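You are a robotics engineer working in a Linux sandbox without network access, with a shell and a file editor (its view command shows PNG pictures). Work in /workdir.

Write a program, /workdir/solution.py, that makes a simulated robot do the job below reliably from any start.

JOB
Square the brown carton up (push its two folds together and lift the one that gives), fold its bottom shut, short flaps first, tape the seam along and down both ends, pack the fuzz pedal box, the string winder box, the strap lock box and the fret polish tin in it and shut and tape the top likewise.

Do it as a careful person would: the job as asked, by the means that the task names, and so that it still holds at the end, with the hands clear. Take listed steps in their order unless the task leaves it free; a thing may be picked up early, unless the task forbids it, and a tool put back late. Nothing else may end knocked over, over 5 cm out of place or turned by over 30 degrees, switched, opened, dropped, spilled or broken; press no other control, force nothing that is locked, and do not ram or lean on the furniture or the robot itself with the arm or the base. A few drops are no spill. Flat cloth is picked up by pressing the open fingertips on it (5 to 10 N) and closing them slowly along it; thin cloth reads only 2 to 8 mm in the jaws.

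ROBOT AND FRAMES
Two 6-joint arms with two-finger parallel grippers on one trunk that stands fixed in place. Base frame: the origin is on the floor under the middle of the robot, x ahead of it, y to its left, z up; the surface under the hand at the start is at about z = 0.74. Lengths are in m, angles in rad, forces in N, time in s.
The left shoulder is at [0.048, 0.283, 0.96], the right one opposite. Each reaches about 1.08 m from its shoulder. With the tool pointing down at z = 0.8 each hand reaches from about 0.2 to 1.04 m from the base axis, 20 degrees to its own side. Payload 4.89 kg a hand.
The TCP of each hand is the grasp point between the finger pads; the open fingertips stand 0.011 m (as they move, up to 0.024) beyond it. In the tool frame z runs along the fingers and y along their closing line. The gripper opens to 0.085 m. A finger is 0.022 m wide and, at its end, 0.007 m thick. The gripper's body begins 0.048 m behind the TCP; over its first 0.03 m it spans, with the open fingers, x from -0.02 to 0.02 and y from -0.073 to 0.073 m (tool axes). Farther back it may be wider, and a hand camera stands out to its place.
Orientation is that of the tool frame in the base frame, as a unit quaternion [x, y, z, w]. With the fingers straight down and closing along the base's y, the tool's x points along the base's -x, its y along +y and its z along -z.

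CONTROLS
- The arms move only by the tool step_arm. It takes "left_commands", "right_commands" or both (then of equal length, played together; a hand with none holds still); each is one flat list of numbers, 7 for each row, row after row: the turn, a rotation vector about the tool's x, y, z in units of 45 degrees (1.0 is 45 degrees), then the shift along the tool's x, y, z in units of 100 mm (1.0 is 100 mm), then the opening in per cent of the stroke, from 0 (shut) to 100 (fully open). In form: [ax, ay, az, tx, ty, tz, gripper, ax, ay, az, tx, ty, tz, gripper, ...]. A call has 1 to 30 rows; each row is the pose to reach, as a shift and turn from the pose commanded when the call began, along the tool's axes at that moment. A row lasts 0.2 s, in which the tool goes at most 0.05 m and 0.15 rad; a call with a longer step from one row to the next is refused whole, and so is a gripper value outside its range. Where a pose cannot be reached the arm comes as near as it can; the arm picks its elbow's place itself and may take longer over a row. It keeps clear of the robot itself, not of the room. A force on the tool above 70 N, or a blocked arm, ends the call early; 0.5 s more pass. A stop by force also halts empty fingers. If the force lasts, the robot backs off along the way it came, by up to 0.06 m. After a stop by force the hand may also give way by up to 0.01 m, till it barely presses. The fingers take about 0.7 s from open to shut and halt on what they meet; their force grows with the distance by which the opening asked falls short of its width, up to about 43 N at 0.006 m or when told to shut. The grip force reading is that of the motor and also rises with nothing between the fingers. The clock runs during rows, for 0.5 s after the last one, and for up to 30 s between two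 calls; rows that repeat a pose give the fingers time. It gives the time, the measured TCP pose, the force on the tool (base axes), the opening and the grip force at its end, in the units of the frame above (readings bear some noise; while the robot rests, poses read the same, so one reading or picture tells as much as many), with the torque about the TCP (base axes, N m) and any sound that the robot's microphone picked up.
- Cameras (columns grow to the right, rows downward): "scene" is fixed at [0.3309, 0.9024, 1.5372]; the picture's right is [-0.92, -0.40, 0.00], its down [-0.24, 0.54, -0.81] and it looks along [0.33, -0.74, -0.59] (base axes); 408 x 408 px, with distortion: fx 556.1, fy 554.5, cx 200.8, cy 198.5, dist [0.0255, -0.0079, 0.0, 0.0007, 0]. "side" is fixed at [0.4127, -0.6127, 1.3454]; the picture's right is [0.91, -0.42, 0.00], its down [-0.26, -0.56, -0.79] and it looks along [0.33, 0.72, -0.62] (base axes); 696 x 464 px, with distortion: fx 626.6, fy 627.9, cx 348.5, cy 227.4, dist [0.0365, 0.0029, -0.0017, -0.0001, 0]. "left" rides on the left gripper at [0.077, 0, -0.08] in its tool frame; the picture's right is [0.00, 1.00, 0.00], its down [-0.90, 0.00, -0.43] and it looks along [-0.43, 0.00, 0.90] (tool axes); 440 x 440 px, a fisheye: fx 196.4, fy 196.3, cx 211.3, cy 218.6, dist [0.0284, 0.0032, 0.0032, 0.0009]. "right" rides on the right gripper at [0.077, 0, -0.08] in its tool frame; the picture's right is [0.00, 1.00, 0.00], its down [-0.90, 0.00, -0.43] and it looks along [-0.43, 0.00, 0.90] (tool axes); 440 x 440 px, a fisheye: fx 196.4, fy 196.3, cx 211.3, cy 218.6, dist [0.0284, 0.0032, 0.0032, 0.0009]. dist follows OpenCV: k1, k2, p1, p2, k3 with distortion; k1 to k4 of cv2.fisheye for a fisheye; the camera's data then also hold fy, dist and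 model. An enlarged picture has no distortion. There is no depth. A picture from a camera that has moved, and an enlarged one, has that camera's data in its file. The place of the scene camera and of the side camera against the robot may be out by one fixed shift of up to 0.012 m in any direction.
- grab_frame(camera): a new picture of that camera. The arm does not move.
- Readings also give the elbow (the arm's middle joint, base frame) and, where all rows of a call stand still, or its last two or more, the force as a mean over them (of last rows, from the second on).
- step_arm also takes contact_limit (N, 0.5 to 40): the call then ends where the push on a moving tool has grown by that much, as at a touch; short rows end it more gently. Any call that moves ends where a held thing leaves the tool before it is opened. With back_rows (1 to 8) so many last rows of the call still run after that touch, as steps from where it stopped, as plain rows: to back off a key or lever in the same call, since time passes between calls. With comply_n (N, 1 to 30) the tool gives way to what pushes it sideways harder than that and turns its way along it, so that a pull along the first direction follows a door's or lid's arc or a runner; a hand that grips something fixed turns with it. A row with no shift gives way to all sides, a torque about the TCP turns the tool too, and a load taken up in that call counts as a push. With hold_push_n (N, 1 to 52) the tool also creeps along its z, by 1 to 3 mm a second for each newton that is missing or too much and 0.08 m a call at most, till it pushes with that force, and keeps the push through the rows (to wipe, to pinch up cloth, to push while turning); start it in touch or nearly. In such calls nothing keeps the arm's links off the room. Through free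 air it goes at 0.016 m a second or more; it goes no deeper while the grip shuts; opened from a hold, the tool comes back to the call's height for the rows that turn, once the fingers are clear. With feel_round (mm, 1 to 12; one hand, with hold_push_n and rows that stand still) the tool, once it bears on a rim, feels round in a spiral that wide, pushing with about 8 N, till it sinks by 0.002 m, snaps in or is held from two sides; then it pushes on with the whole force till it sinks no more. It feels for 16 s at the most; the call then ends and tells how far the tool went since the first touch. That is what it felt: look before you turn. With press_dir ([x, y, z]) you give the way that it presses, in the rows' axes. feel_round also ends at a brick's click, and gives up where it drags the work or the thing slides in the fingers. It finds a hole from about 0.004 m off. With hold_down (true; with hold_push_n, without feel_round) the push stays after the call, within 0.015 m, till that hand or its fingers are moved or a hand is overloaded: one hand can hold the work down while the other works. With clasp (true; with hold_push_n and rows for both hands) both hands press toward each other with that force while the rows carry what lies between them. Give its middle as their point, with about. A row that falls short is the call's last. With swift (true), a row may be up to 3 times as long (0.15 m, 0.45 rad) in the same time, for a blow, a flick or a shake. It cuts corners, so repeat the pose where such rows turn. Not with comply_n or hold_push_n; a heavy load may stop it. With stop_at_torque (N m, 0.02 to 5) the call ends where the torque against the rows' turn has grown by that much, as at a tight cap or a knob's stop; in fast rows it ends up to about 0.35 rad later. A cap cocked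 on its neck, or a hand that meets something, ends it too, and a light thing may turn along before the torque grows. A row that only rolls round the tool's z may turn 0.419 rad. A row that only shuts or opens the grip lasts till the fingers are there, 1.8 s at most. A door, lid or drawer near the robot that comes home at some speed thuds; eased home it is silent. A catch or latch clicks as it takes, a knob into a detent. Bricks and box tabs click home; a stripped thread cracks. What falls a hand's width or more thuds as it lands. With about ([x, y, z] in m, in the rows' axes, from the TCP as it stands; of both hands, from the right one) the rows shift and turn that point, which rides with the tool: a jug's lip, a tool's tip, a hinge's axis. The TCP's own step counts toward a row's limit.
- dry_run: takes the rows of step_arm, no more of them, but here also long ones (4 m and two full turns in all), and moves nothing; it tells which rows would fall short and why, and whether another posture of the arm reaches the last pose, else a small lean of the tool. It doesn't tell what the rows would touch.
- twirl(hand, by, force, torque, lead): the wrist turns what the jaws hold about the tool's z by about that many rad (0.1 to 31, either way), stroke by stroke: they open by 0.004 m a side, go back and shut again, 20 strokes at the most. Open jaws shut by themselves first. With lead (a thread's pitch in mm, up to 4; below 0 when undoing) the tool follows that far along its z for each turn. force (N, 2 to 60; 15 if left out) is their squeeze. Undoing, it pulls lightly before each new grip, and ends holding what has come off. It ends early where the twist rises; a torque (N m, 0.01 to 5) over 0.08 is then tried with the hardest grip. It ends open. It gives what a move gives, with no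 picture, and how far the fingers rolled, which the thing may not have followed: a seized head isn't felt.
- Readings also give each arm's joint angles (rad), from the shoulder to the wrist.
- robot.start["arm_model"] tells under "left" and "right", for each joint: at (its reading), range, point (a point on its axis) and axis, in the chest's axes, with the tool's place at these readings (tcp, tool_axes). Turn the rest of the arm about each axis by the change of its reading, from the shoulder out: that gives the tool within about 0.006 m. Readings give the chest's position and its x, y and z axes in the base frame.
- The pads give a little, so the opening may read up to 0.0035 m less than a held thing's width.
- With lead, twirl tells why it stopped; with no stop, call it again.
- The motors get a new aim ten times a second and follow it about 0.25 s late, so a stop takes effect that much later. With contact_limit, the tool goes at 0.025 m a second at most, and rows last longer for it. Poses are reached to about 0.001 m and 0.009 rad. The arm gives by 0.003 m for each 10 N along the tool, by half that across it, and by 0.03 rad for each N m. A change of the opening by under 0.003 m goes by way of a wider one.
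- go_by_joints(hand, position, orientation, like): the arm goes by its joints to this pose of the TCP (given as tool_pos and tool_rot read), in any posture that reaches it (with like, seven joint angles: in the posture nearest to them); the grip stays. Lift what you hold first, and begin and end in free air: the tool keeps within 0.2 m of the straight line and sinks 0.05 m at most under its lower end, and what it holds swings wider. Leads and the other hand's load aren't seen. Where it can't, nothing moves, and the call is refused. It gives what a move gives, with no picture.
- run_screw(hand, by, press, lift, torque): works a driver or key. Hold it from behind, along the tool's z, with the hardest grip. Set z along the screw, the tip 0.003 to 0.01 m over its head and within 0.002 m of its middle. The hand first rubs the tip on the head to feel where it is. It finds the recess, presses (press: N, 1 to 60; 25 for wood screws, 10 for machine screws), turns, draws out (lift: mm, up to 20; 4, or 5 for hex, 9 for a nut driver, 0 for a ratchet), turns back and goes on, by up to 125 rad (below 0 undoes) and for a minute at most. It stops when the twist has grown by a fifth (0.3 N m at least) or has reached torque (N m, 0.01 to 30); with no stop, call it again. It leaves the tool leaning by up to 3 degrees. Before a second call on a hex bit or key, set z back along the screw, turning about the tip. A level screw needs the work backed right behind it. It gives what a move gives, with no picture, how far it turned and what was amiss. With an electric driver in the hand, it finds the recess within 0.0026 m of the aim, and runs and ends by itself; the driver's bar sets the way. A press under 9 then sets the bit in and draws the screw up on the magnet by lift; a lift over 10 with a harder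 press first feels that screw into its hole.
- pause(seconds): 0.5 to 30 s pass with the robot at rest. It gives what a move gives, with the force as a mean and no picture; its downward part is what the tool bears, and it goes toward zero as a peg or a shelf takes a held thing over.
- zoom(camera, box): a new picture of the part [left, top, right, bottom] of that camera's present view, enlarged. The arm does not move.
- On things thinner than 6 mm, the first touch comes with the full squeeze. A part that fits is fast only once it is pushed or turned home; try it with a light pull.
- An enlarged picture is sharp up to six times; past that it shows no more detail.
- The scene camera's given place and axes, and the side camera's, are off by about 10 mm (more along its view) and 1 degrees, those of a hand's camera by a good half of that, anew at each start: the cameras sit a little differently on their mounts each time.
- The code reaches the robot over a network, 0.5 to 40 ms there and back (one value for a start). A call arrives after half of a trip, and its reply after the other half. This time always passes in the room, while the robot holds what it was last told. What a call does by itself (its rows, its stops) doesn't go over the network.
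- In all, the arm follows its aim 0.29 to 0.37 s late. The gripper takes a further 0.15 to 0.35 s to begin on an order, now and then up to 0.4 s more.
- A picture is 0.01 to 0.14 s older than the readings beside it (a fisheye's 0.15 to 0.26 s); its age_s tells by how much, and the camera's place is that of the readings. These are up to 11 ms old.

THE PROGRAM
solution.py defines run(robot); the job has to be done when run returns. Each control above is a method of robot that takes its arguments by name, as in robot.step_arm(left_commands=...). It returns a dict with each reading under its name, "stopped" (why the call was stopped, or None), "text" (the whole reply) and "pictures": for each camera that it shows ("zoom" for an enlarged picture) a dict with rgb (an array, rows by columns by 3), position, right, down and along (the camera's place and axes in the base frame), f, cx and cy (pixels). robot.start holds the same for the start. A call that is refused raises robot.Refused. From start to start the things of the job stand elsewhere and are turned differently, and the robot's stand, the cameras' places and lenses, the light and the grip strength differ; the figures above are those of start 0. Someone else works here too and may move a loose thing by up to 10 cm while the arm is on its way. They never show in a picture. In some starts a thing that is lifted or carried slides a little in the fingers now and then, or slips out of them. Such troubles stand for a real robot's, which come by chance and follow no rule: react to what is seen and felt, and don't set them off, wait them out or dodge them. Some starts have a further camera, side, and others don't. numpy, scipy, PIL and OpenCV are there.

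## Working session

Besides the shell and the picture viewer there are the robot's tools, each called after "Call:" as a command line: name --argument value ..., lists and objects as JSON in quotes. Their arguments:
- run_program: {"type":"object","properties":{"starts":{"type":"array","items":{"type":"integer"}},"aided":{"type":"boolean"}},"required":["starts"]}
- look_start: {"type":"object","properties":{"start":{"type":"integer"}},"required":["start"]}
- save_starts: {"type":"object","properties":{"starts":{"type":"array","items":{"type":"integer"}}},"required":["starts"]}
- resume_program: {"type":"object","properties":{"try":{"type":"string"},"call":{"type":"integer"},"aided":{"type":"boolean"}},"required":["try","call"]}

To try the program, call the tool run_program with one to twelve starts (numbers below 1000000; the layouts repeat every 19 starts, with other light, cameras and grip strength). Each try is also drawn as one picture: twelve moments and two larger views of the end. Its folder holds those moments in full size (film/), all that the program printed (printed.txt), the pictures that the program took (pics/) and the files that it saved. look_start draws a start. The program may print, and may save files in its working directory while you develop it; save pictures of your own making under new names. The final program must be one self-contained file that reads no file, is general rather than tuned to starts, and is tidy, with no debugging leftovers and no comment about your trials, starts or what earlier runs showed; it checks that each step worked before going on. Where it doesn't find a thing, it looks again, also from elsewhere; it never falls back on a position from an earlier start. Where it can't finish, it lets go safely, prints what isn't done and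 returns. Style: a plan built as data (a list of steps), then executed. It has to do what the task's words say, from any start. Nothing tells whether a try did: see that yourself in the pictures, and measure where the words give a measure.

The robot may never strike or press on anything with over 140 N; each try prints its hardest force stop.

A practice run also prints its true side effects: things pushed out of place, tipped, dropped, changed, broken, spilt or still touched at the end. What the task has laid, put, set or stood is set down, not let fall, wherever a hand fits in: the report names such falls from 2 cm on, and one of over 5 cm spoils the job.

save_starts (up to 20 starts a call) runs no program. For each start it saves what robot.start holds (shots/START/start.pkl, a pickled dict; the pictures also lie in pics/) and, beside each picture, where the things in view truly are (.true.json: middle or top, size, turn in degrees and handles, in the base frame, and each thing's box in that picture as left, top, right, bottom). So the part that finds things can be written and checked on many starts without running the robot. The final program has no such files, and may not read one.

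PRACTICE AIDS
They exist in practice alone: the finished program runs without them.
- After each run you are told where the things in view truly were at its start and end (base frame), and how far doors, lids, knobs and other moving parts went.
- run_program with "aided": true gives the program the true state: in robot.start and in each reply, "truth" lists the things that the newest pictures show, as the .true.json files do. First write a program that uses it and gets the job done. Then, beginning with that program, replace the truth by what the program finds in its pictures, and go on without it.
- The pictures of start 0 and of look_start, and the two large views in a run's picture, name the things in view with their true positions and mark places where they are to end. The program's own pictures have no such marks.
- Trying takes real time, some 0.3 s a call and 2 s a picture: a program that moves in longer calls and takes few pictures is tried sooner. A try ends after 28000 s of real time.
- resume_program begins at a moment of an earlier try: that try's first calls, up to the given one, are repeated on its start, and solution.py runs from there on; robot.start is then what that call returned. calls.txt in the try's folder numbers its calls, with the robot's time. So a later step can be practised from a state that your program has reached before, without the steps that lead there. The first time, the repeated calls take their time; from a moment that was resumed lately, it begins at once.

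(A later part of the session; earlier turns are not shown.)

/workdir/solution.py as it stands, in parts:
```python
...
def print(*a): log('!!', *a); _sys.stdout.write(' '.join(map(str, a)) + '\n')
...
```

```bash
cd /workdir && cat src/a_base.py
```

```text
"""Square up a flat carton, shut and tape its bottom, pack it, shut and tape its top."""
import re
from collections import namedtuple
from itertools import product

import cv2
import numpy as np
from scipy.optimize import least_squares
from scipy.spatial.transform import Rotation

X, Y, Z = np.eye(3)
HANDS = ("left", "right")
SIDE = {"left": 1, "right": -1}
BENCH = 0.74
STROKE = 0.00085        # m of opening for each per cent
KNUCKLES = 0.11         # m from the fingertips back to where the gripper is widest


class Trouble(Exception):
    """A step did not come out as it should; it may be tried again."""


class Lost(Exception):
    """A thing of the job is nowhere to be seen."""


# ---------------------------------------------------------------- poses (4 x 4, angles in degrees)

def sin(deg):
    return np.sin(np.radians(deg))


def cos(deg):
    return np.cos(np.radians(deg))


def unit(v):
    return np.asarray(v, float) / np.linalg.norm(v)


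def wrap(deg, period=360):
    return (deg + period / 2) % period - period / 2


def shift(*v):
    T = np.eye(4)
    T[:3, 3] = np.hstack(v)
    return T


def turn(axis, deg):
    T = np.eye(4)
    T[:3, :3] = cv2.Rodrigues(unit(axis) * np.radians(deg))[0]
    return T


def axes(x, y):
    T = np.eye(4)
    T[:3, :3] = np.column_stack([x, y, np.cross(x, y)])
    return T


def on_bench(x, y, yaw):
    return shift(x, y, BENCH) @ turn(Z, yaw)


def at(T, p):
    return np.asarray(p, float) @ T[:3, :3].T + T[:3, 3]


def inv(T):
    return np.linalg.inv(T)


def raised(T, by):
    return shift(0, 0, by) @ T


def backed(T, by):
    return T @ shift(0, 0, -by)


def azimuth(v):
    return np.degrees(np.arctan2(v[1], v[0]))


def yaw_of(T):
    return azimuth(T[:3, 0])


def rotvec(T):
    return Rotation.from_matrix(T[:3, :3]).as_rotvec()


def blend(A, B, s):
    T = shift(A[:3, 3] * (1 - s) + B[:3, 3] * s)
    T[:3, :3] = A[:3, :3] @ cv2.Rodrigues(rotvec(inv(A) @ B) * s)[0]
    return T


def apart(A, B):
    """Distance (m) and angle (rad) between two poses."""
    D = inv(A) @ B
    return np.linalg.norm(D[:3, 3]), np.linalg.norm(rotvec(D))


def upright(camera, lean=0, toward=None):
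    """Fingers down, the camera at that azimuth; then the hand's top leans toward another."""
    toward = camera if toward is None else toward
    return turn([-sin(toward), cos(toward), 0], lean) @ turn(Z, camera) @ axes(X, -Y)


def tip(grip):
    """How far the fingertips stand beyond the TCP at this opening (per cent)."""
    return np.interp(grip, [0, 20, 40, 60, 80, 100], [.024, .0237, .0225, .020, .0163, .011])


def place(point, attitude, local=(0, 0, 0)):
    """The pose with this attitude whose point `local` lies at `point`."""
    return shift(point) @ attitude @ shift(-np.asarray(local, float))


# ---------------------------------------------------------------- the arms' reach

JOINT_RANGE = np.array([[-2.967, 2.967], [-1.658, 1.955], [-1, 2.76],
                        [-1.152, 4.765], [0.15, 2.967], [-3.054, 3.054]])


def shoulder(hand):
    return np.array([0.06, 0.42 * SIDE[hand], 0.96])


def joints(hand, T):
    """The joint angles for a TCP pose, and the reach (m) that is left."""
    s, along = SIDE[hand], T[:3, 2]
    wrist = T[:3, 3] - 0.242 * along - shoulder(hand)
    heading = np.arctan2(wrist[1], wrist[0]) + s * np.arcsin(min(1, 0.134 / np.hypot(*wrist[:2])))
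    ahead = np.array([np.cos(heading), np.sin(heading), 0])
    across = np.cross(Z, ahead)
    link = unit(np.cross(along, across))
    a, b = (wrist - 0.1 * link) @ ahead, (wrist - 0.1 * link)[2]
    elbow = np.arccos(np.clip((a * a + b * b - .425 ** 2 - .392 ** 2) / (2 * .425 * .392), -1, 1))
    lift = np.arctan2(a, b) - np.arctan2(.392 * np.sin(elbow), .425 + .392 * np.cos(elbow))
    pitch = (lift + elbow + np.pi / 2 - np.arctan2(link @ ahead, link[2]) + 1.335) % (2 * np.pi) - 1.335
    bend = np.arccos(np.clip(-s * along @ across, -1, 1))
    roll = -s * np.arctan2(link @ T[:3, 1], -link @ T[:3, 0])
    return np.array([-s * heading, lift, elbow, pitch, bend, roll]), 0.8168 - np.hypot(a, b)


def slack(hand, T):
    """Reach (m) left at a pose; a joint's room counts 0.1 m to the radian. Below 0: out of reach."""
    q, reach = joints(hand, T)
    return min(reach, 0.1 * np.minimum(q - JOINT_RANGE[:, 0], JOINT_RANGE[:, 1] - q).min())


def drawn_in(hand, T):
    """The pose, moved level toward the shoulder as far as it takes to be in reach."""
    inward = unit((shoulder(hand) - T[:3, 3]) * [1, 1, 0])
    for gone in np.arange(0, 0.4, 0.01):
        if joints(hand, shift(inward * gone) @ T)[1] > 0.012:
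            break
    return shift(inward * gone) @ T


def easiest(hand, options):
    """Of several lists of poses, the first that is well in reach, else the least bad."""
    return max(options, key=lambda poses: min(0.012, *(slack(hand, T) for T in poses)))


def swing(hand, A, B):
    """Poses from A to B that roll the wrist the way round that its range allows."""
    pivot = np.cross(A[:3, 2], B[:3, 2]) + [1e-9, 0, 0]
    tilt = np.degrees(np.arctan2(np.linalg.norm(pivot), A[:3, 2] @ B[:3, 2]))
    short = yaw_of(inv(turn(pivot, tilt) @ A) @ B)
    wanted = np.degrees(joints(hand, B)[0][5] - joints(hand, A)[0][5]) * -SIDE[hand]
    roll = min((short, short - 360, short + 360), key=lambda r: abs(r - wanted))
    return [shift(blend(A, B, s)[:3, 3]) @ turn(pivot, tilt * s) @ shift(-A[:3, 3]) @ A @ turn(Z, roll * s)
            for s in np.linspace(0, 1, 7)[1:]]


# ---------------------------------------------------------------- moving

class Arms:
    """Moves both hands through poses in the base frame and keeps their latest readings."""

    def __init__(self, robot):
        self.robot = robot
        self.reply = robot.start
        self.heard = ""
        self.holding = {}           # the width of what a hand carries
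        self.aim = {h: self.pose(h) for h in HANDS}
        self.grip = {h: min(100.0, self.gap(h) / STROKE) for h in HANDS}

    def pose(self, hand):
        T = shift(self.reply[hand + "_tool_pos"])
        T[:3, :3] = Rotation.from_quat(self.reply[hand + "_tool_rot"]).as_matrix()
        return T

    def force(self, hand):
        return np.array(self.reply.get(hand + "_mean force", self.reply[hand + "_ft_force"]))

    def gap(self, hand):
        return self.reply[hand + "_finger_gap"]

    def play(self, rows, **options):
        """Send rows of (pose, opening) for each hand. False if they were cut short."""
        commands = {}
        for h in rows:
            steps = [(inv(self.aim[h]) @ T, grip) for T, grip in rows[h][:30]]
            commands[h + "_commands"] = [float(v) for D, grip in steps
                                         for v in (*rotvec(D) / (np.pi / 4), *D[:3, 3] * 10, grip)]
        self.reply = self.robot.step_arm(**commands, **options)
        text, stopped = self.reply["text"], self.reply["stopped"]
        self.heard += " ".join(line for line in text.split("\n") if line.startswith("heard"))
        missed = 0
        for h in rows:
            self.aim[h], self.grip[h] = rows[h][:30][-1]
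            off = apart(self.aim[h], self.pose(h))[0] if "short by" in text else 0
            if stopped or off > 0.005:
                self.aim[h] = self.pose(h)
            missed = max(missed, off)
        parted = re.search(r"row (\d+) \((\w+) hand\): the held thing left", text)
        for h, width in self.holding.items():
            if self.gap(h) < width - 0.012 or parted and parted[2] == h:
                del self.holding[h]
                raise Trouble("what the %s hand held slipped out" % h)
        if not parted and (stopped or missed > 0.012):
            return False
        left_over = {h: r[int(parted[1]) - 1 if parted else 30:] for h, r in rows.items()}
        if not all(left_over.values()):
            return True
        if (parted or missed > 0.005) and not self.move(**{h: r[0][0] for h, r in left_over.items()}):
            return False
        return self.play(left_over, **options)

    def move(self, left=None, right=None, grips=None, speed=0.1, rate=0.5, rest=0, **options):
        """Go through a pose or a list of poses with either hand or both (m/s, rad/s)."""
        grips = grips or {}
        ways = {}
        for h, way in zip(HANDS, (left, right)):
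            if way is not None or h in grips:
                way = [self.aim[h]] if way is None else [way] if isinstance(way, np.ndarray) else list(way)
                ways[h] = [self.aim[h]] + way
        rows = {h: [] for h in ways}
        for k in range(1, max(map(len, ways.values()))):
            legs = {h: (w[min(k - 1, len(w) - 1)], w[min(k, len(w) - 1)]) for h, w in ways.items()}
            need = max(max(d / speed, a / rate) for d, a in (apart(*leg) for leg in legs.values()))
            n = max(1, int(np.ceil(need / 0.2 - 1e-6)))
            for h in ways:
                rows[h] += [(blend(*legs[h], (i + 1) / n), grips.get(h, self.grip[h])) for i in range(n)]
        return self.play({h: r + r[-1:] * rest for h, r in rows.items()}, **options)

    def must(self, *args, **options):
        if not self.move(*args, **options):
            raise Trouble("a move was cut short: %s" % (self.reply["stopped"] or "out of reach"))

    def travel(self, left=None, right=None, grips=None):
        """Go through free air, and take the poses reached there as the new aims."""
        ways = {}
        for h, goals in zip(HANDS, (left, right)):
            if goals is not None:
                stops = [self.aim[h]] + ([goals] if isinstance(goals, np.ndarray) else list(goals))
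                ways[h] = [T for A, B in zip(stops, stops[1:]) for T in swing(h, A, B)]
        self.must(**ways, grips=grips, speed=0.2, rate=0.7, rest=2)
        for h in ways:
            self.aim[h] = self.pose(h)

    def nudge(self, hand, *offset, **options):
        return self.move(**{hand: shift(*offset) @ self.aim[hand]}, **options)

    def touch(self, hand, goal, limit=3):
        """Creep toward a pose. True if something was met on the way."""
        return not self.move(**{hand: goal}, speed=0.012, contact_limit=limit) and bool(self.reply["stopped"])

    def ease(self, *args, limit=9, **options):
        """Go where nothing should be in the way, gently enough to stop if something is."""
        self.must(*args, speed=0.025, contact_limit=limit, **options)

    def rub(self, hand, poses, way, newtons, speed=0.02, rest=0, **options):
        """Go through the poses while pushing that way. The aim leaves out how far the arm crept to do so."""
        self.must(**{hand: poses}, speed=speed, rate=0.25, rest=rest, hold_push_n=newtons,
                  press_dir=[float(v) for v in unit(way) @ self.aim[hand][:3, :3]], **options)

    def lean_on(self, hand, newtons):
        """Press down, and keep pressing till the hand is moved again."""
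        height = self.aim[hand][2, 3]
        self.rub(hand, self.aim[hand], -Z, newtons, rest=12, hold_down=True)
        if self.pose(hand)[2, 3] < height - 0.018:
            raise Trouble("the %s hand found nothing firm to press on" % hand)

    def fingers(self, hand, grip):
        self.holding.pop(hand, None)
        self.move(grips={hand: grip}, rest=5)

    def take(self, hand, width):
        """Shut the fingers on a thing of that width."""
        self.fingers(hand, 0)
        if abs(self.gap(hand) - width) > 0.006:
            self.fingers(hand, min(100, (width + 0.03) / STROKE))
            raise Trouble("the %s hand did not get hold" % hand)
        self.holding[hand] = self.gap(hand)
```

```bash
cd /workdir && cat src/b_model.py; cat mk
```

```text
# ---------------------------------------------------------------- the things of the job

LENGTH, WIDTH, CARD = 0.200, 0.140, 0.0035      # the carton inside, and the card's thickness
FLAP = 0.071
HINGE = {"near": 0.0465, "far": 0.0465, "left": 0.0505, "right": 0.0505}    # from the walls' middle
LYING = axes(Y, -Z)                             # the tube on its side, bottom end toward the robot


def block(T, half):
    """The corners of a box."""
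    return at(T, np.array(list(product((-1, 1), repeat=3))) * half)


def disc(T, radius):
    return at(T, [(radius * cos(a), radius * sin(a), 0) for a in range(0, 360, 15)])


class Carton(namedtuple("Carton", "stance x y yaw skew near far left right", defaults=[0.0] * 5)):
    """How the carton stands, how far it is out of square, and how far its upper flaps are folded in.

    It rests on its "side" (flat at a skew of 90), on its open "flaps", on an "end" or on its "bottom".
    """

    def base(self):
        return on_bench(self.x, self.y, self.yaw)

    def frame(self):
        """The middle of the walls; x runs along the seam and z toward the upper flaps."""
        if self.stance == "side":
            return self.base() @ shift(0, -WIDTH / 2 * sin(self.skew), CARD + WIDTH / 2 * cos(self.skew)) @ LYING
        if self.stance == "end":
            return self.base() @ shift(0, 0, LENGTH / 2 + CARD) @ turn(Y, -90) @ turn(Z, self.skew)
        return self.base() @ shift(0, 0, HINGE["left"] + (FLAP if self.stance == "flaps" else CARD / 2))

    def top(self):
        """The middle of the outer face of the upper flaps, once they are shut."""
        return self.frame() @ shift(0, 0, HINGE["left"] + CARD / 2)

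    def floor(self):
        return self.base() @ shift(0, 0, 2 * CARD)

    def wall(self, name):
        """The middle of a wall, with x outward."""
        s = 1 if name in ("far", "left") else -1
        if name in ("near", "far"):
            middle, heading = s * LENGTH / 2 * X, 90 - 90 * s - self.skew
        else:
            middle, heading = s * WIDTH / 2 * np.array([sin(self.skew), cos(self.skew), 0]), 90 * s
        return self.frame() @ shift(middle) @ turn(Z, heading) @ shift(CARD / 2, 0, 0)

    def crease(self, name):
        return self.wall(name) @ shift(0, 0, HINGE[name])

    def panels(self):
        """Walls and flaps as (pose, half sizes)."""
        under = 0 if self.stance in ("side", "flaps") else 90
        out = []
        for name, hinge in HINGE.items():
            F = self.wall(name)
            half = (WIDTH if name in ("near", "far") else LENGTH) / 2
            out.append((F, np.array([CARD / 2, half, hinge])))
            for end, fold in ((1, getattr(self, name)), (-1, under)):
                leaf = shift(0, 0, end * hinge) @ turn(Y, -end * fold) @ shift(0, 0, end * FLAP / 2)
                out.append((F @ leaf, np.array([CARD / 2, half - 0.003, FLAP / 2])))
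        return out

    def solids(self):
        return [block(panel, half - 0.0005) for panel, half in self.panels()]

    def height(self):
        return {"side": WIDTH * cos(self.skew) + 0.01, "flaps": 0.243, "end": 0.207, "bottom": 0.174}[self.stance]


# The colour is (hue, its leeway, least saturation, least brightness of its top against card's).
# Each thing has its place in the carton: `x` along the seam, and to the left or (below 0) the right
# by a tilt of the hand, as great as its width allows.
Item = namedtuple("Item", "name size round colour x tilt pose", defaults=[None])
ITEMS = (
    Item("fuzz pedal box", (0.105, 0.055, 0.042), False, (275, 25, 0.2, 0.55), 0.040, 10),
    Item("string winder box", (0.100, 0.040, 0.030), False, (215, 20, 0.35, 0.55), 0.042, -17),
    Item("strap lock box", (0.070, 0.046, 0.026), False, (22, 13, 0.65, 0.8), -0.054, -19),
    Item("fret polish tin", (0.051, 0.051, 0.030), True, (135, 35, 0.25, 0.55), -0.045, 14),
)


def ways_to_lie(item):
    """An item as it lies flat and, if it is a box, on its side."""
    length, width, height = item.size
    return [item] + [item._replace(size=(length, height, width))] * (not item.round)


def item_solids(item, lying, top_only=False):
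    """Its coloured parts: all of a box; of a tin, the label on the lid and the body under the lid's rim."""
    top, half = lying @ shift(0, 0, item.size[2]), np.array(item.size) / 2 * [1, 1, not top_only]
    if not item.round:
        return [block(top @ shift(0, 0, -half[2]), half)]
    body = np.vstack([disc(lying @ shift(0, 0, z), half[0] - 0.001) for z in (0, item.size[2] - 0.011)])
    return [disc(top, half[0] - 0.003)] + [body] * (not top_only)


# The gun's frame lies in its handle, with x toward the roller and z up as it rests on the bench.
GUN_HALF, HANDLE_WIDTH, ROLL_WIDTH = 0.029, 0.022, 0.048
GUN_WEIGHT = 4.1                                    # N
HUB, HUB_RADIUS = np.array([0.134, 0.026, 0.02]), 0.037
HANDLE_END, PLATE_EDGE = -0.057, 0.042              # x and y
HANDLE_LEVER = 2.2      # the handle's end swings so many degrees before the camera for each that the gun pivots
ROLLER, ROLLER_RADIUS = np.array([0.235, -0.0335, 0.0]), 0.012
GUN_GIVE = np.array([0.00035, 0.0016, 0.0016])      # m per N at the roller
GUN_GRASP = shift(0.03, 0, 0.002) @ turn(Y, -45) @ axes(-X, Y)
GUN_HULL = np.vstack([disc(shift(x, y, z), radius) for z in (-GUN_HALF, GUN_HALF)
                      for x, y, radius in ((HANDLE_END + 0.011, 0, 0.011), (*HUB[:2], 0.056), (0.228, -0.023, 0.023))])


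def gun_solids(gun):
    """Its red parts: the handle and the face of the hub, of which the plate hides most if it lies upside down."""
    hub, handle_front = disc(shift(HUB), HUB_RADIUS), 0.069
    if gun[2, 2] < -0.5:
        hub, handle_front = hub[hub[:, 1] > PLATE_EDGE] * [1, 1, -1], 0.055
    handle = block(shift((handle_front + HANDLE_END) / 2, 0, 0), [(handle_front - HANDLE_END) / 2, HANDLE_WIDTH / 2, 0.014])
    return [at(gun, handle), at(gun, hub)]


def gun_on(x, z, facing, lead, newtons):
    """The gun, heading for -x with its handle leading by `lead`, and its roller bearing on (x, 0, z).

    The surface there faces that far up from +x. The pose allows for how the arm gives to the push.
    """
    normal, attitude = np.array([cos(facing), 0, sin(facing)]), turn(Y, -lead) @ axes(-Z, X)
    give = at(attitude, GUN_GIVE * (newtons * normal @ attitude[:3, :3]))
    return place([x, 0, z] + ROLLER_RADIUS * normal - give, attitude, ROLLER)


# ---------------------------------------------------------------- where the hands take hold

# Balls that make up a hand, as (x, y, z, radius) in its frame: fingers, knuckles, body and camera.
HAND = np.array([(0, -0.035, 0.005, 0.015), (0, 0.035, 0.005, 0.015), (0, -0.055, -0.08, 0.02), (0, 0.055, -0.08, 0.02),
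                 (0, 0, -0.11, 0.053), (0.079, 0, -0.097, 0.022)])


def room_beside(carton, T):
    """How far a hand keeps from the open carton."""
    half = np.array([LENGTH / 2 + CARD, WIDTH / 2 + CARD, carton.height()])
    beyond = np.abs(at(inv(carton.base()) @ T, HAND[:, :3])) - half
    return (np.linalg.norm(np.maximum(beyond, 0), axis=1) - HAND[:, 3]).min()


def fold_stop(flat, lean, squeeze):
    """Left hand: the fingertips' edge behind the left fold, their heels just off the bench."""
    return flat @ place([0, LENGTH / 2 - squeeze, 0.022 * sin(lean)], upright(90, lean), [-0.011, 0, tip(40)])


def fold_brace(flat, opened, squeeze):
    """Left hand: at the left fold, and leaning out of the way of the wall as that rises."""
    return raised(fold_stop(flat, np.interp(opened, [55, 85], [24, 36]), squeeze), np.interp(opened, [55, 85], [0, 0.009]))


def fold_lift(flat, opened, squeeze):
    """Right hand: the fingertips' edge in the right fold, which takes it up along its arc."""
    y, z = -LENGTH / 2 - WIDTH * cos(opened) + squeeze, 0.004 + WIDTH * sin(opened)
    return flat @ place([0, y, z], upright(-90, 12), [-0.011, 0, tip(30)])


def fold_push(flat, opened, squeeze):
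    """Right hand: the fingers' sides on the raised fold, leaning over it so as to keep the carton down."""
    lean = np.interp(opened, [30, 85, 100, 115], [0, 44, 54, 57])
    reach, proud = WIDTH - squeeze, CARD * max(sin(lean), sin(opened - lean))
    y, z = -LENGTH / 2 - reach * cos(opened) - proud * cos(lean), CARD + reach * sin(opened) + proud * sin(lean)
    return flat @ place([0, y, z], upright(-90, lean, 90), [-0.011, 0, tip(30) - 0.012])


def clasp(hand, half, lean, squeeze):
    """Two fingertips on a side wall, in a frame between the walls with y through them."""
    s = SIDE[hand]
    return place([0, s * (half - squeeze), 0], turn(Y, -58) @ upright(90 * s, lean), [-0.011, 0, tip(60)])


def straddle(top, lean):
    """Left hand: a fingertip on each long flap, toward the near end."""
    return top @ place([-0.06, 0, 0], upright(180, lean), [0.011, 0, tip(68)])


def beside_seam(top, lean):
    """Left hand: shut fingertips on the left flap, clear of the tape."""
    return top @ place([0, 0.058, 0], upright(105, lean), [0.011, 0, tip(0)])


def riding(crease, fold, attitude, hold, by_edge):
    """Shut fingertips that take a flap along, and end on its face `hold` from the crease.

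    Taking it by its edge presses the carton down, which keeps it from sliding away.
    """
    along, out = np.array([-sin(fold), 0, cos(fold)]), np.array([cos(fold), 0, sin(fold)])
    slope = attitude[:3, 2] @ along
    if by_edge and slope < 0:
        press = np.interp(-slope, [0.2, 0.7], [0, 0.004])
        return crease @ place(along * (FLAP - press) + out * CARD / 2 * sin(fold), attitude, [0, 0, tip(0)])
    corner = min(product((-0.011, 0.011), (-0.007, 0.007), [tip(0)]), key=lambda c: attitude[:3, :3] @ c @ out)
    radius = np.interp(slope, [0, 0.5], [FLAP - 0.011, hold])
    return crease @ place(along * radius + out * CARD / 2, attitude, [corner[0], 0, tip(0)])


#!/usr/bin/env python3
"""mk [LAST [RUN STEP]]: build a development solution.py; mk final: the plain one"""
import sys,glob,pickle,base64,os,py_compile
os.chdir('/workdir'); a=sys.argv[1:]
parts=[open(f'src/{f}.py').read() for f in('a_base','b_model','c_eyes','d_job')]; s=''.join(parts)
if a[:1]==['final']: s=''.join(l for l in s.splitlines(True) if 'if DEBUG:' not in l)
else:
    j0=''.join(parts[:3]).count('\n')+1; state=''
    if len(a)>1:
        d=glob.glob(f'runs/{a[1]}*')[0]; raw=open(f'{d}/state_{int(a[2]):02d}.pkl','rb').read(); state=base64.b64encode(raw).decode()
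        print('resume',os.path.basename(d),'call',pickle.loads(raw)['n'])
    s+=open('dv/harness.py').read()+f"JOB0,JOB1={j0},{j0+parts[3].count(chr(10))}\nLAST={a[0] if a else 99}\nSTATE='{state}'\n"
    if os.environ.get('X'): s+=open(os.environ['X']).read()
open('solution.py','w').write(s); py_compile.compile('solution.py',doraise=True)
```

```bash
cd /workdir && ./mk >/dev/null && python3 dv/mock.py all 2>&1 | tail -8
```

```text
   only partly in view strap lock box 0.875
calls 294 pics 68 time 1022.6000000000004
```

```bash
cd /workdir && ./mk final && cp solution.py final_v6.py && rm -rf src_v6 && cp -r src src_v6 && wc -l solution.py && grep -nE "DEBUG|note\(|truth|open\(|pickle|seen_(carton|gun|item|bench)\(" solution.py; awk 'length>130' solution.py | wc -l; python3 - <<'E'
import ast,builtins
s=open('/workdir/solution.py').read(); t=ast.parse(s)
defs=set()
for n in ast.walk(t):
    if isinstance(n,(ast.FunctionDef,ast.ClassDef)): defs.add(n.name)
for n in t.body:
    if isinstance(n,ast.Assign):
        for x in ast.walk(n.targets[0]):
            if isinstance(x,ast.Name): defs.add(x.id)
import re
print('unused:',[d for d in defs if len(re.findall(r'\b'+d+r'\b',s))<2])
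E
```

```text
1580 solution.py
969:    def has_seen_bench(self):
3
unused: ['run']
```

Call:
run_program --starts '[3000,3001,3002,3003,3004,3005,3006,3007,3008,3009,3010,3011]' --aided false

```text
start 3000: the program ran to its end; ended at 1156 s after 388 calls; force stops 0; side effects: none; picture: runs/074_start3000/film.png
truly, at the start (base frame, m): brown carton middle [0.739, -0.225, 0.742], turned -78.0 degrees; fuzz pedal box middle [0.72, -0.042, 0.761], turned -2.0 degrees; brown carton inside top [0.695, -0.234, 0.813], turned -78.0 degrees; string winder box middle [0.906, -0.007, 0.755], turned 18.0 degrees; strap lock box middle [0.702, 0.081, 0.753], turned 113.0 degrees; fret polish tin middle [0.799, 0.04, 0.755], turned -32.0 degrees; bridge saddle middle [0.59, 0.155, 0.749], turned -90.0 degrees; bass knob middle [0.646, 0.155, 0.749], turned -90.0 degrees; bridge saddle middle [0.59, 0.21, 0.749], turned -90.0 degrees; bridge thumb nut middle [0.646, 0.21, 0.75], turned -90.0 degrees; bass knob middle [0.702, 0.21, 0.749], turned -90.0 degrees; bridge saddle middle [0.59, 0.265, 0.749], turned -90.0 degrees; bridge thumb nut middle [0.646, 0.265, 0.75], turned -90.0 degrees; bass knob middle [0.702, 0.265, 0.749], turned -90.0 degrees; brown carton back bottom flap middle [0.684, -0.38, 0.751], turned to 0.0 degrees (shut 90.0, open 0.0); brown carton front bottom flap middle [0.654, -0.243, 0.742], turned to 0.0 degrees (shut 90.0, open 0.0)
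truly, at the end (base frame, m): brown carton middle [0.745, -0.381, 0.792], turned 160.0 degrees; fuzz pedal box middle [0.821, -0.287, 0.768], turned -20.0 degrees; brown carton inside top [0.769, -0.313, 0.748], turned 160.0 degrees; string winder box middle [0.797, -0.36, 0.762], turned -20.0 degrees; strap lock box middle [0.704, -0.338, 0.76], turned 157.0 degrees; fret polish tin middle [0.737, -0.276, 0.762], turned -48.0 degrees; brown carton back top flap middle [0.781, -0.279, 0.843], turned to 90.3 degrees (shut 90.0, open 0.0); brown carton front top flap middle [0.757, -0.347, 0.843], turned to 90.2 degrees (shut 90.0, open 0.0); brown carton right top flap middle [0.707, -0.291, 0.839], turned to 89.9 degrees (shut 90.0, open 0.0); brown carton left top flap middle [0.831, -0.336, 0.839], turned to 89.9 degrees (shut 90.0, open 0.0); brown carton back wall middle [0.793, -0.246, 0.792], turned to 90.2 degrees (shut 90.0, open 0.0); brown carton right wall middle [0.673, -0.279, 0.792], turned to 89.8 degrees (shut 90.0, open 0.0); brown carton left wall middle [0.865, -0.348, 0.792], turned to 89.8 degrees (shut 90.0, open 0.0); brown carton back bottom flap middle [0.781, -0.279, 0.742], turned to 90.0 degrees (shut 90.0, open 0.0); brown carton front bottom flap middle [0.757, -0.347, 0.742], turned to 90.0 degrees (shut 90.0, open 0.0); brown carton right bottom flap middle [0.707, -0.291, 0.745], turned to 89.7 degrees (shut 90.0, open 0.0)
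truly, parts that move: brown carton back bottom flap turns from 90 (shut) to 0 (open) degrees: 0 at the start, -1.4 to 90.5 on the way, 90 at the end; brown carton front bottom flap turns from 90 (shut) to 0 (open) degrees: 0 at the start, 0 to 90.3 on the way, 90 at the end; brown carton left bottom flap turns from 90 (shut) to 0 (open) degrees: 0 at the start, 0 to 113.9 on the way, 89.7 at the end; brown carton left top flap turns from 90 (shut) to 0 (open) degrees: 0 at the start, -0.4 to 116.7 on the way, 89.9 at the end; brown carton left wall turns from 90 (shut) to 0 (open) degrees: 2 at the start, 2 to 134.1 on the way, 89.8 at the end; brown carton right bottom flap turns from 90 (shut) to 0 (open) degrees: -0 at the start, -0.1 to 113.5 on the way, 89.7 at the end; brown carton right wall turns from 90 (shut) to 0 (open) degrees: 2 at the start, 2 to 134.1 on the way, 89.8 at the end; brown carton back wall turns from 90 (shut) to 0 (open) degrees: 178 at the start, 45.9 to 178 on the way, 90.2 at the end
square the carton up: a move was cut short: stopped in row 13 (left hand): the force on the tool changed by as much as was asked; the commanded pose now lies on the row's line, as far along as the tool got
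The carton is packed, shut and taped.

start 3001: the program ran to its end; ended at 989 s after 337 calls; force stops 0; side effects: none; picture: runs/074_start3001/film.png
truly, at the start (base frame, m): brown carton middle [0.811, -0.048, 0.742], turned -96.0 degrees; fuzz pedal box middle [0.745, 0.168, 0.761], turned 27.0 degrees; brown carton inside top [0.767, -0.043, 0.813], turned -96.0 degrees; string winder box middle [0.887, 0.132, 0.755], turned 3.0 degrees; strap lock box middle [0.734, 0.296, 0.753], turned -144.0 degrees; fret polish tin middle [0.912, 0.221, 0.755], turned -9.0 degrees; brown carton back bottom flap middle [0.71, -0.178, 0.751], turned to 0.0 degrees (shut 90.0, open 0.0); brown carton back wall middle [0.796, -0.187, 0.751], turned to 178.0 degrees (shut 90.0, open 0.0); red tape gun middle [0.85, -0.423, 0.769], turned 17.0 degrees; brown carton back top flap middle [0.882, -0.196, 0.751], turned to 0.0 degrees (shut 90.0, open 0.0); bridge saddle middle [0.59, 0.355, 0.749], turned -90.0 degrees; bass knob middle [0.646, 0.355, 0.749], turned -90.0 degrees; bridge saddle middle [0.59, 0.41, 0.749], turned -90.0 degrees; brown carton front bottom flap middle [0.725, -0.038, 0.742], turned to 0.0 degrees (shut 90.0, open 0.0); bridge thumb nut middle [0.646, 0.41, 0.75], turned -90.0 degrees; brown carton left bottom flap middle [0.733, -0.009, 0.748], turned to 0.0 degrees (shut 90.0, open 0.0)
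truly, at the end (base frame, m): brown carton middle [0.699, -0.125, 0.793], turned -178.0 degrees; fuzz pedal box middle [0.733, -0.009, 0.768], turned 1.0 degrees; brown carton inside top [0.698, -0.053, 0.748], turned -178.0 degrees; string winder box middle [0.738, -0.083, 0.762], turned 2.0 degrees; strap lock box middle [0.641, -0.101, 0.76], turned -179.0 degrees; fret polish tin middle [0.927, -0.035, 0.755], turned -127.0 degrees; brown carton front top flap middle [0.699, -0.125, 0.879], turned to -0.8 degrees (shut 90.0, open 0.0); brown carton back top flap middle [0.69, 0.019, 0.879], turned to 0.5 degrees (shut 90.0, open 0.0); brown carton right top flap middle [0.592, -0.056, 0.875], turned to -1.5 degrees (shut 90.0, open 0.0); brown carton left top flap middle [0.796, -0.05, 0.875], turned to -0.0 degrees (shut 90.0, open 0.0); brown carton back wall middle [0.69, 0.019, 0.792], turned to 92.5 degrees (shut 90.0, open 0.0); brown carton right wall middle [0.593, -0.056, 0.792], turned to 87.5 degrees (shut 90.0, open 0.0); brown carton left wall middle [0.796, -0.05, 0.792], turned to 87.5 degrees (shut 90.0, open 0.0); brown carton front bottom flap middle [0.698, -0.089, 0.742], turned to 89.9 degrees (shut 90.0, open 0.0); brown carton back bottom flap middle [0.691, -0.017, 0.742], turned to 89.9 degrees (shut 90.0, open 0.0); brown carton right bottom flap middle [0.628, -0.053, 0.745], turned to 89.7 degrees (shut 90.0, open 0.0)
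truly, parts that move: brown carton back bottom flap turns from 90 (shut) to 0 (open) degrees: 0 at the start, -1.4 to 90.4 on the way, 89.9 at the end; brown carton back wall turns from 90 (shut) to 0 (open) degrees: 178 at the start, 45.5 to 178 on the way, 92.5 at the end; brown carton back top flap turns from 90 (shut) to 0 (open) degrees: 0 at the start, -0.8 to 2.7 on the way, 0.5 at the end; brown carton front bottom flap turns from 90 (shut) to 0 (open) degrees: 0 at the start, -0.1 to 90.3 on the way, 89.9 at the end; brown carton left bottom flap turns from 90 (shut) to 0 (open) degrees: 0 at the start, 0 to 115.1 on the way, 89.7 at the end; brown carton right bottom flap turns from 90 (shut) to 0 (open) degrees: -0 at the start, -0.1 to 113 on the way, 89.7 at the end; brown carton left wall turns from 90 (shut) to 0 (open) degrees: 2 at the start, 2 to 134.5 on the way, 87.5 at the end; brown carton left top flap turns from 90 (shut) to 0 (open) degrees: 0 at the start, 0 to 0 on the way, -0 at the end
pack the fret polish tin: what the left hand held slipped out
pack the fret polish tin: a move was cut short: stopped in row 6 (left hand): the force on the tool changed by as much as was asked; the commanded pose now lies on the row's line, as far along as the tool got
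pack the fret polish tin: a move was cut short: stopped in row 12 (left hand): the force on the tool changed by as much as was asked; the commanded pose now lies on the row's line, as far along as the tool got
Stopped at 'pack the fret polish tin': it did not work in three goes.
Not done: pack the fret polish tin; turn the carton for taping its top; fold the far short flap of the top; fold the near short flap of the top; fold the long flaps of the top; take the tape gun for the top; tape the top; have the tape gun back in its place after the top.

start 3002: the program ran to its end; ended at 624 s after 210 calls; force stops 0; side effects: none; picture: runs/074_start3002/film.png
truly, at the start (base frame, m): fuzz pedal box middle [0.68, 0.146, 0.761], turned -159.0 degrees; brown carton inside top [0.718, -0.03, 0.813], turned -90.0 degrees; string winder box middle [0.904, 0.191, 0.755], turned -164.0 degrees; strap lock box middle [0.656, 0.241, 0.753], turned -92.0 degrees; fret polish tin middle [0.8, 0.198, 0.755], turned -60.0 degrees; bridge saddle middle [0.54, 0.355, 0.749], turned -90.0 degrees; bridge saddle middle [0.54, 0.41, 0.749], turned -90.0 degrees; bass knob middle [0.596, 0.355, 0.749], turned -90.0 degrees; bridge thumb nut middle [0.596, 0.41, 0.75], turned -90.0 degrees; bridge saddle middle [0.54, 0.465, 0.749], turned -90.0 degrees; bridge thumb nut middle [0.596, 0.465, 0.75], turned -90.0 degrees; bass knob middle [0.652, 0.41, 0.749], turned -90.0 degrees; bridge saddle middle [0.54, 0.52, 0.749], turned -90.0 degrees; bass knob middle [0.652, 0.465, 0.749], turned -90.0 degrees; bridge thumb nut middle [0.596, 0.52, 0.75], turned -90.0 degrees; brown carton back bottom flap middle [0.677, -0.17, 0.751], turned to 0.0 degrees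 (shut 90.0, open 0.0)
truly, at the end (base frame, m): brown carton middle [0.724, -0.145, 0.792], turned 180.0 degrees; fuzz pedal box middle [0.68, 0.146, 0.761], turned -159.0 degrees; brown carton inside top [0.724, -0.073, 0.748], turned 180.0 degrees; string winder box middle [0.904, 0.191, 0.755], turned -164.0 degrees; strap lock box middle [0.656, 0.241, 0.753], turned -92.0 degrees; fret polish tin middle [0.8, 0.198, 0.755], turned -60.0 degrees; brown carton back top flap middle [0.72, -0.002, 0.879], turned to 1.3 degrees (shut 90.0, open 0.0); brown carton front top flap middle [0.724, -0.144, 0.879], turned to 0.5 degrees (shut 90.0, open 0.0); brown carton right top flap middle [0.62, -0.073, 0.875], turned to 0.0 degrees (shut 90.0, open 0.0); brown carton left top flap middle [0.823, -0.073, 0.875], turned to 0.0 degrees (shut 90.0, open 0.0); brown carton back wall middle [0.72, -0.001, 0.792], turned to 91.9 degrees (shut 90.0, open 0.0); brown carton right wall middle [0.62, -0.073, 0.792], turned to 88.1 degrees (shut 90.0, open 0.0); brown carton left wall middle [0.823, -0.073, 0.792], turned to 88.1 degrees (shut 90.0, open 0.0); brown carton back bottom flap middle [0.719, -0.037, 0.742], turned to 90.0 degrees (shut 90.0, open 0.0); brown carton front bottom flap middle [0.724, -0.109, 0.742], turned to 90.1 degrees (shut 90.0, open 0.0); red tape gun middle [0.809, -0.372, 0.769], turned 6.0 degrees
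truly, parts that move: brown carton back bottom flap turns from 90 (shut) to 0 (open) degrees: 0 at the start, -1.4 to 90.3 on the way, 90 at the end; brown carton right bottom flap turns from 90 (shut) to 0 (open) degrees: -0 at the start, -0 to 113.6 on the way, 89.7 at the end; brown carton left bottom flap turns from 90 (shut) to 0 (open) degrees: 0 at the start, 0 to 114.5 on the way, 89.7 at the end; brown carton right wall turns from 90 (shut) to 0 (open) degrees: 2 at the start, 2 to 135 on the way, 88.1 at the end; brown carton back wall turns from 90 (shut) to 0 (open) degrees: 178 at the start, 45 to 178 on the way, 91.9 at the end; brown carton left wall turns from 90 (shut) to 0 (open) degrees: 2 at the start, 2 to 135 on the way, 88.1 at the end; brown carton front bottom flap turns from 90 (shut) to 0 (open) degrees: 0 at the start, 0 to 90.3 on the way, 90.1 at the end; brown carton left top flap turns from 90 (shut) to 0 (open) degrees: 0 at the start, 0 to 0 on the way, 0 at the end
tape the bottom: what the right hand held slipped out
Stopped at 'find the things to pack': it did not work in three goes.
Not done: find the things to pack; slide the carton toward them; pack the fuzz pedal box; make room beside the fuzz pedal box; pack the string winder box; pack the strap lock box; make room beside the strap lock box; pack the fret polish tin; turn the carton for taping its top; fold the far short flap of the top; fold the near short flap of the top; fold the long flaps of the top; take the tape gun for the top; tape the top; have the tape gun back in its place after the top.

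start 3003: the program ran to its end; ended at 1151 s after 372 calls; force stops 0; side effects: none; picture: runs/074_start3003/film.png
truly, at the start (base frame, m): brown carton middle [0.863, -0.08, 0.742], turned -90.0 degrees; fuzz pedal box middle [0.797, 0.112, 0.761], turned -80.0 degrees; brown carton inside top [0.818, -0.08, 0.813], turned -90.0 degrees; string winder box middle [0.946, 0.247, 0.755], turned -16.0 degrees; strap lock box middle [0.838, 0.244, 0.753], turned -99.0 degrees; fret polish tin middle [0.924, 0.17, 0.755], turned -105.0 degrees; bridge saddle middle [0.64, 0.305, 0.749], turned -90.0 degrees; bass knob middle [0.696, 0.305, 0.749], turned -90.0 degrees; bridge saddle middle [0.64, 0.36, 0.749], turned -90.0 degrees; brown carton right bottom flap middle [0.781, -0.25, 0.744], turned to -0.0 degrees (shut 90.0, open 0.0); brown carton back bottom flap middle [0.777, -0.22, 0.751], turned to 0.0 degrees (shut 90.0, open 0.0); bridge thumb nut middle [0.696, 0.36, 0.75], turned -90.0 degrees; bridge saddle middle [0.64, 0.415, 0.749], turned -90.0 degrees; bass knob middle [0.752, 0.36, 0.749], turned -90.0 degrees; bridge thumb nut middle [0.696, 0.415, 0.75], turned -90.0 degrees; brown carton right wall middle [0.863, -0.25, 0.744], turned to 2.0 degrees (shut 90.0, open 0.0)
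truly, at the end (base frame, m): brown carton middle [0.819, -0.19, 0.792], turned 168.0 degrees; fuzz pedal box middle [0.875, -0.085, 0.768], turned -12.0 degrees; brown carton inside top [0.833, -0.12, 0.748], turned 168.0 degrees; string winder box middle [0.864, -0.159, 0.762], turned -12.0 degrees; strap lock box middle [0.764, -0.154, 0.76], turned 168.0 degrees; fret polish tin middle [0.792, -0.087, 0.762], turned -126.0 degrees; brown carton front top flap middle [0.826, -0.155, 0.843], turned to 90.2 degrees (shut 90.0, open 0.0); brown carton back top flap middle [0.834, -0.084, 0.843], turned to 90.3 degrees (shut 90.0, open 0.0); brown carton right top flap middle [0.766, -0.105, 0.839], turned to 89.9 degrees (shut 90.0, open 0.0); brown carton left top flap middle [0.895, -0.134, 0.839], turned to 89.9 degrees (shut 90.0, open 0.0); brown carton back wall middle [0.842, -0.049, 0.792], turned to 92.6 degrees (shut 90.0, open 0.0); brown carton right wall middle [0.73, -0.099, 0.792], turned to 87.4 degrees (shut 90.0, open 0.0); brown carton left wall middle [0.93, -0.14, 0.792], turned to 87.4 degrees (shut 90.0, open 0.0); brown carton front bottom flap middle [0.826, -0.155, 0.742], turned to 90.0 degrees (shut 90.0, open 0.0); brown carton back bottom flap middle [0.834, -0.084, 0.742], turned to 90.0 degrees (shut 90.0, open 0.0); red tape gun middle [0.908, -0.423, 0.769], turned 5.0 degrees
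truly, parts that move: brown carton right bottom flap turns from 90 (shut) to 0 (open) degrees: -0 at the start, -0 to 114.2 on the way, 89.7 at the end; brown carton back bottom flap turns from 90 (shut) to 0 (open) degrees: 0 at the start, -1.4 to 90.4 on the way, 90 at the end; brown carton right wall turns from 90 (shut) to 0 (open) degrees: 2 at the start, 2 to 134.9 on the way, 87.4 at the end; brown carton left wall turns from 90 (shut) to 0 (open) degrees: 2 at the start, 2 to 134.9 on the way, 87.4 at the end; brown carton left top flap turns from 90 (shut) to 0 (open) degrees: 0 at the start, -0.1 to 117.1 on the way, 89.9 at the end; brown carton right top flap turns from 90 (shut) to 0 (open) degrees: -0 at the start, -0 to 117.5 on the way, 89.9 at the end; brown carton back wall turns from 90 (shut) to 0 (open) degrees: 178 at the start, 45.1 to 178 on the way, 92.6 at the end; brown carton left bottom flap turns from 90 (shut) to 0 (open) degrees: 0 at the start, 0 to 115.3 on the way, 89.7 at the end
The carton is packed, shut and taped.

start 3004: the program ran to its end; ended at 1186 s after 396 calls; force stops 0; side effects: none; picture: runs/074_start3004/film.png
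truly, at the start (base frame, m): brown carton middle [0.756, -0.158, 0.742], turned -85.0 degrees; fuzz pedal box middle [0.881, 0.141, 0.761], turned 153.0 degrees; brown carton inside top [0.712, -0.162, 0.813], turned -85.0 degrees; string winder box middle [0.838, 0.02, 0.755], turned -78.0 degrees; strap lock box middle [0.697, 0.025, 0.753], turned -117.0 degrees; fret polish tin middle [0.957, 0.039, 0.755], turned 63.0 degrees; bass knob middle [0.652, 0.26, 0.749], turned -90.0 degrees; bridge thumb nut middle [0.596, 0.26, 0.75], turned -90.0 degrees; bass knob middle [0.596, 0.205, 0.749], turned -90.0 degrees; bass knob middle [0.652, 0.315, 0.749], turned -90.0 degrees; bridge thumb nut middle [0.596, 0.315, 0.75], turned -90.0 degrees; bridge saddle middle [0.54, 0.26, 0.749], turned -90.0 degrees; bridge saddle middle [0.54, 0.205, 0.749], turned -90.0 degrees; brown carton back bottom flap middle [0.682, -0.305, 0.751], turned to 0.0 degrees (shut 90.0, open 0.0); bridge saddle middle [0.54, 0.315, 0.749], turned -90.0 degrees; brown carton right bottom flap middle [0.689, -0.334, 0.744], turned to -0.0 degrees (shut 90.0, open 0.0)
truly, at the end (base frame, m): brown carton middle [0.72, -0.316, 0.792], turned 158.0 degrees; fuzz pedal box middle [0.796, -0.224, 0.768], turned 159.0 degrees; brown carton inside top [0.746, -0.249, 0.748], turned 158.0 degrees; string winder box middle [0.769, -0.293, 0.762], turned -22.0 degrees; strap lock box middle [0.675, -0.27, 0.76], turned 156.0 degrees; fret polish tin middle [0.713, -0.209, 0.762], turned 31.0 degrees; brown carton front top flap middle [0.733, -0.283, 0.843], turned to 90.2 degrees (shut 90.0, open 0.0); brown carton back top flap middle [0.758, -0.215, 0.843], turned to 90.3 degrees (shut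 90.0, open 0.0); brown carton right top flap middle [0.684, -0.224, 0.839], turned to 89.9 degrees (shut 90.0, open 0.0); brown carton left top flap middle [0.807, -0.274, 0.839], turned to 89.9 degrees (shut 90.0, open 0.0); brown carton back wall middle [0.771, -0.182, 0.792], turned to 90.9 degrees (shut 90.0, open 0.0); brown carton right wall middle [0.651, -0.211, 0.792], turned to 89.1 degrees (shut 90.0, open 0.0); brown carton left wall middle [0.84, -0.286, 0.792], turned to 89.1 degrees (shut 90.0, open 0.0); brown carton front bottom flap middle [0.733, -0.283, 0.742], turned to 90.0 degrees (shut 90.0, open 0.0); brown carton back bottom flap middle [0.758, -0.215, 0.742], turned to 90.0 degrees (shut 90.0, open 0.0); brown carton right bottom flap middle [0.684, -0.224, 0.745], turned to 89.7 degrees (shut 90.0, open 0.0)
truly, parts that move: brown carton back bottom flap turns from 90 (shut) to 0 (open) degrees: 0 at the start, -1.4 to 90.3 on the way, 90 at the end; brown carton right bottom flap turns from 90 (shut) to 0 (open) degrees: -0 at the start, -0.1 to 115.3 on the way, 89.7 at the end; brown carton back wall turns from 90 (shut) to 0 (open) degrees: 178 at the start, 45.1 to 178 on the way, 90.9 at the end; brown carton right wall turns from 90 (shut) to 0 (open) degrees: 2 at the start, 2 to 134.9 on the way, 89.1 at the end; brown carton left wall turns from 90 (shut) to 0 (open) degrees: 2 at the start, 2 to 134.9 on the way, 89.1 at the end; brown carton left top flap turns from 90 (shut) to 0 (open) degrees: 0 at the start, -0.1 to 116.3 on the way, 89.9 at the end; brown carton left bottom flap turns from 90 (shut) to 0 (open) degrees: 0 at the start, 0 to 114.7 on the way, 89.7 at the end; brown carton right top flap turns from 90 (shut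) to 0 (open) degrees: -0 at the start, -1.4 to 119.7 on the way, 89.9 at the end
pack the string winder box: what the left hand held slipped out
The carton is packed, shut and taped.

start 3005: the program ran to its end; ended at 1153 s after 377 calls; force stops 0; side effects: none; picture: runs/074_start3005/film.png
truly, at the start (base frame, m): brown carton middle [0.763, -0.08, 0.742], turned -90.0 degrees; fuzz pedal box middle [0.7, 0.09, 0.761], turned 0.0 degrees; brown carton inside top [0.718, -0.08, 0.813], turned -90.0 degrees; string winder box middle [0.815, 0.076, 0.755], turned -90.0 degrees; strap lock box middle [0.892, 0.174, 0.753], turned 130.0 degrees; fret polish tin middle [0.63, 0.202, 0.755], turned -30.0 degrees; thumb rest middle [0.76, 0.385, 0.749], turned 0.0 degrees; bass knob middle [0.652, 0.36, 0.749], turned -90.0 degrees; bass knob middle [0.652, 0.415, 0.749], turned -90.0 degrees; control plate middle [0.78, 0.452, 0.752], turned 0.0 degrees; bridge thumb nut middle [0.596, 0.36, 0.75], turned -90.0 degrees; bass knob middle [0.596, 0.305, 0.749], turned -90.0 degrees; bass knob middle [0.652, 0.47, 0.749], turned -90.0 degrees; bridge thumb nut middle [0.596, 0.415, 0.75], turned -90.0 degrees; bridge thumb nut middle [0.596, 0.47, 0.75], turned -90.0 degrees; bridge saddle middle [0.54, 0.36, 0.749], turned -90.0 degrees
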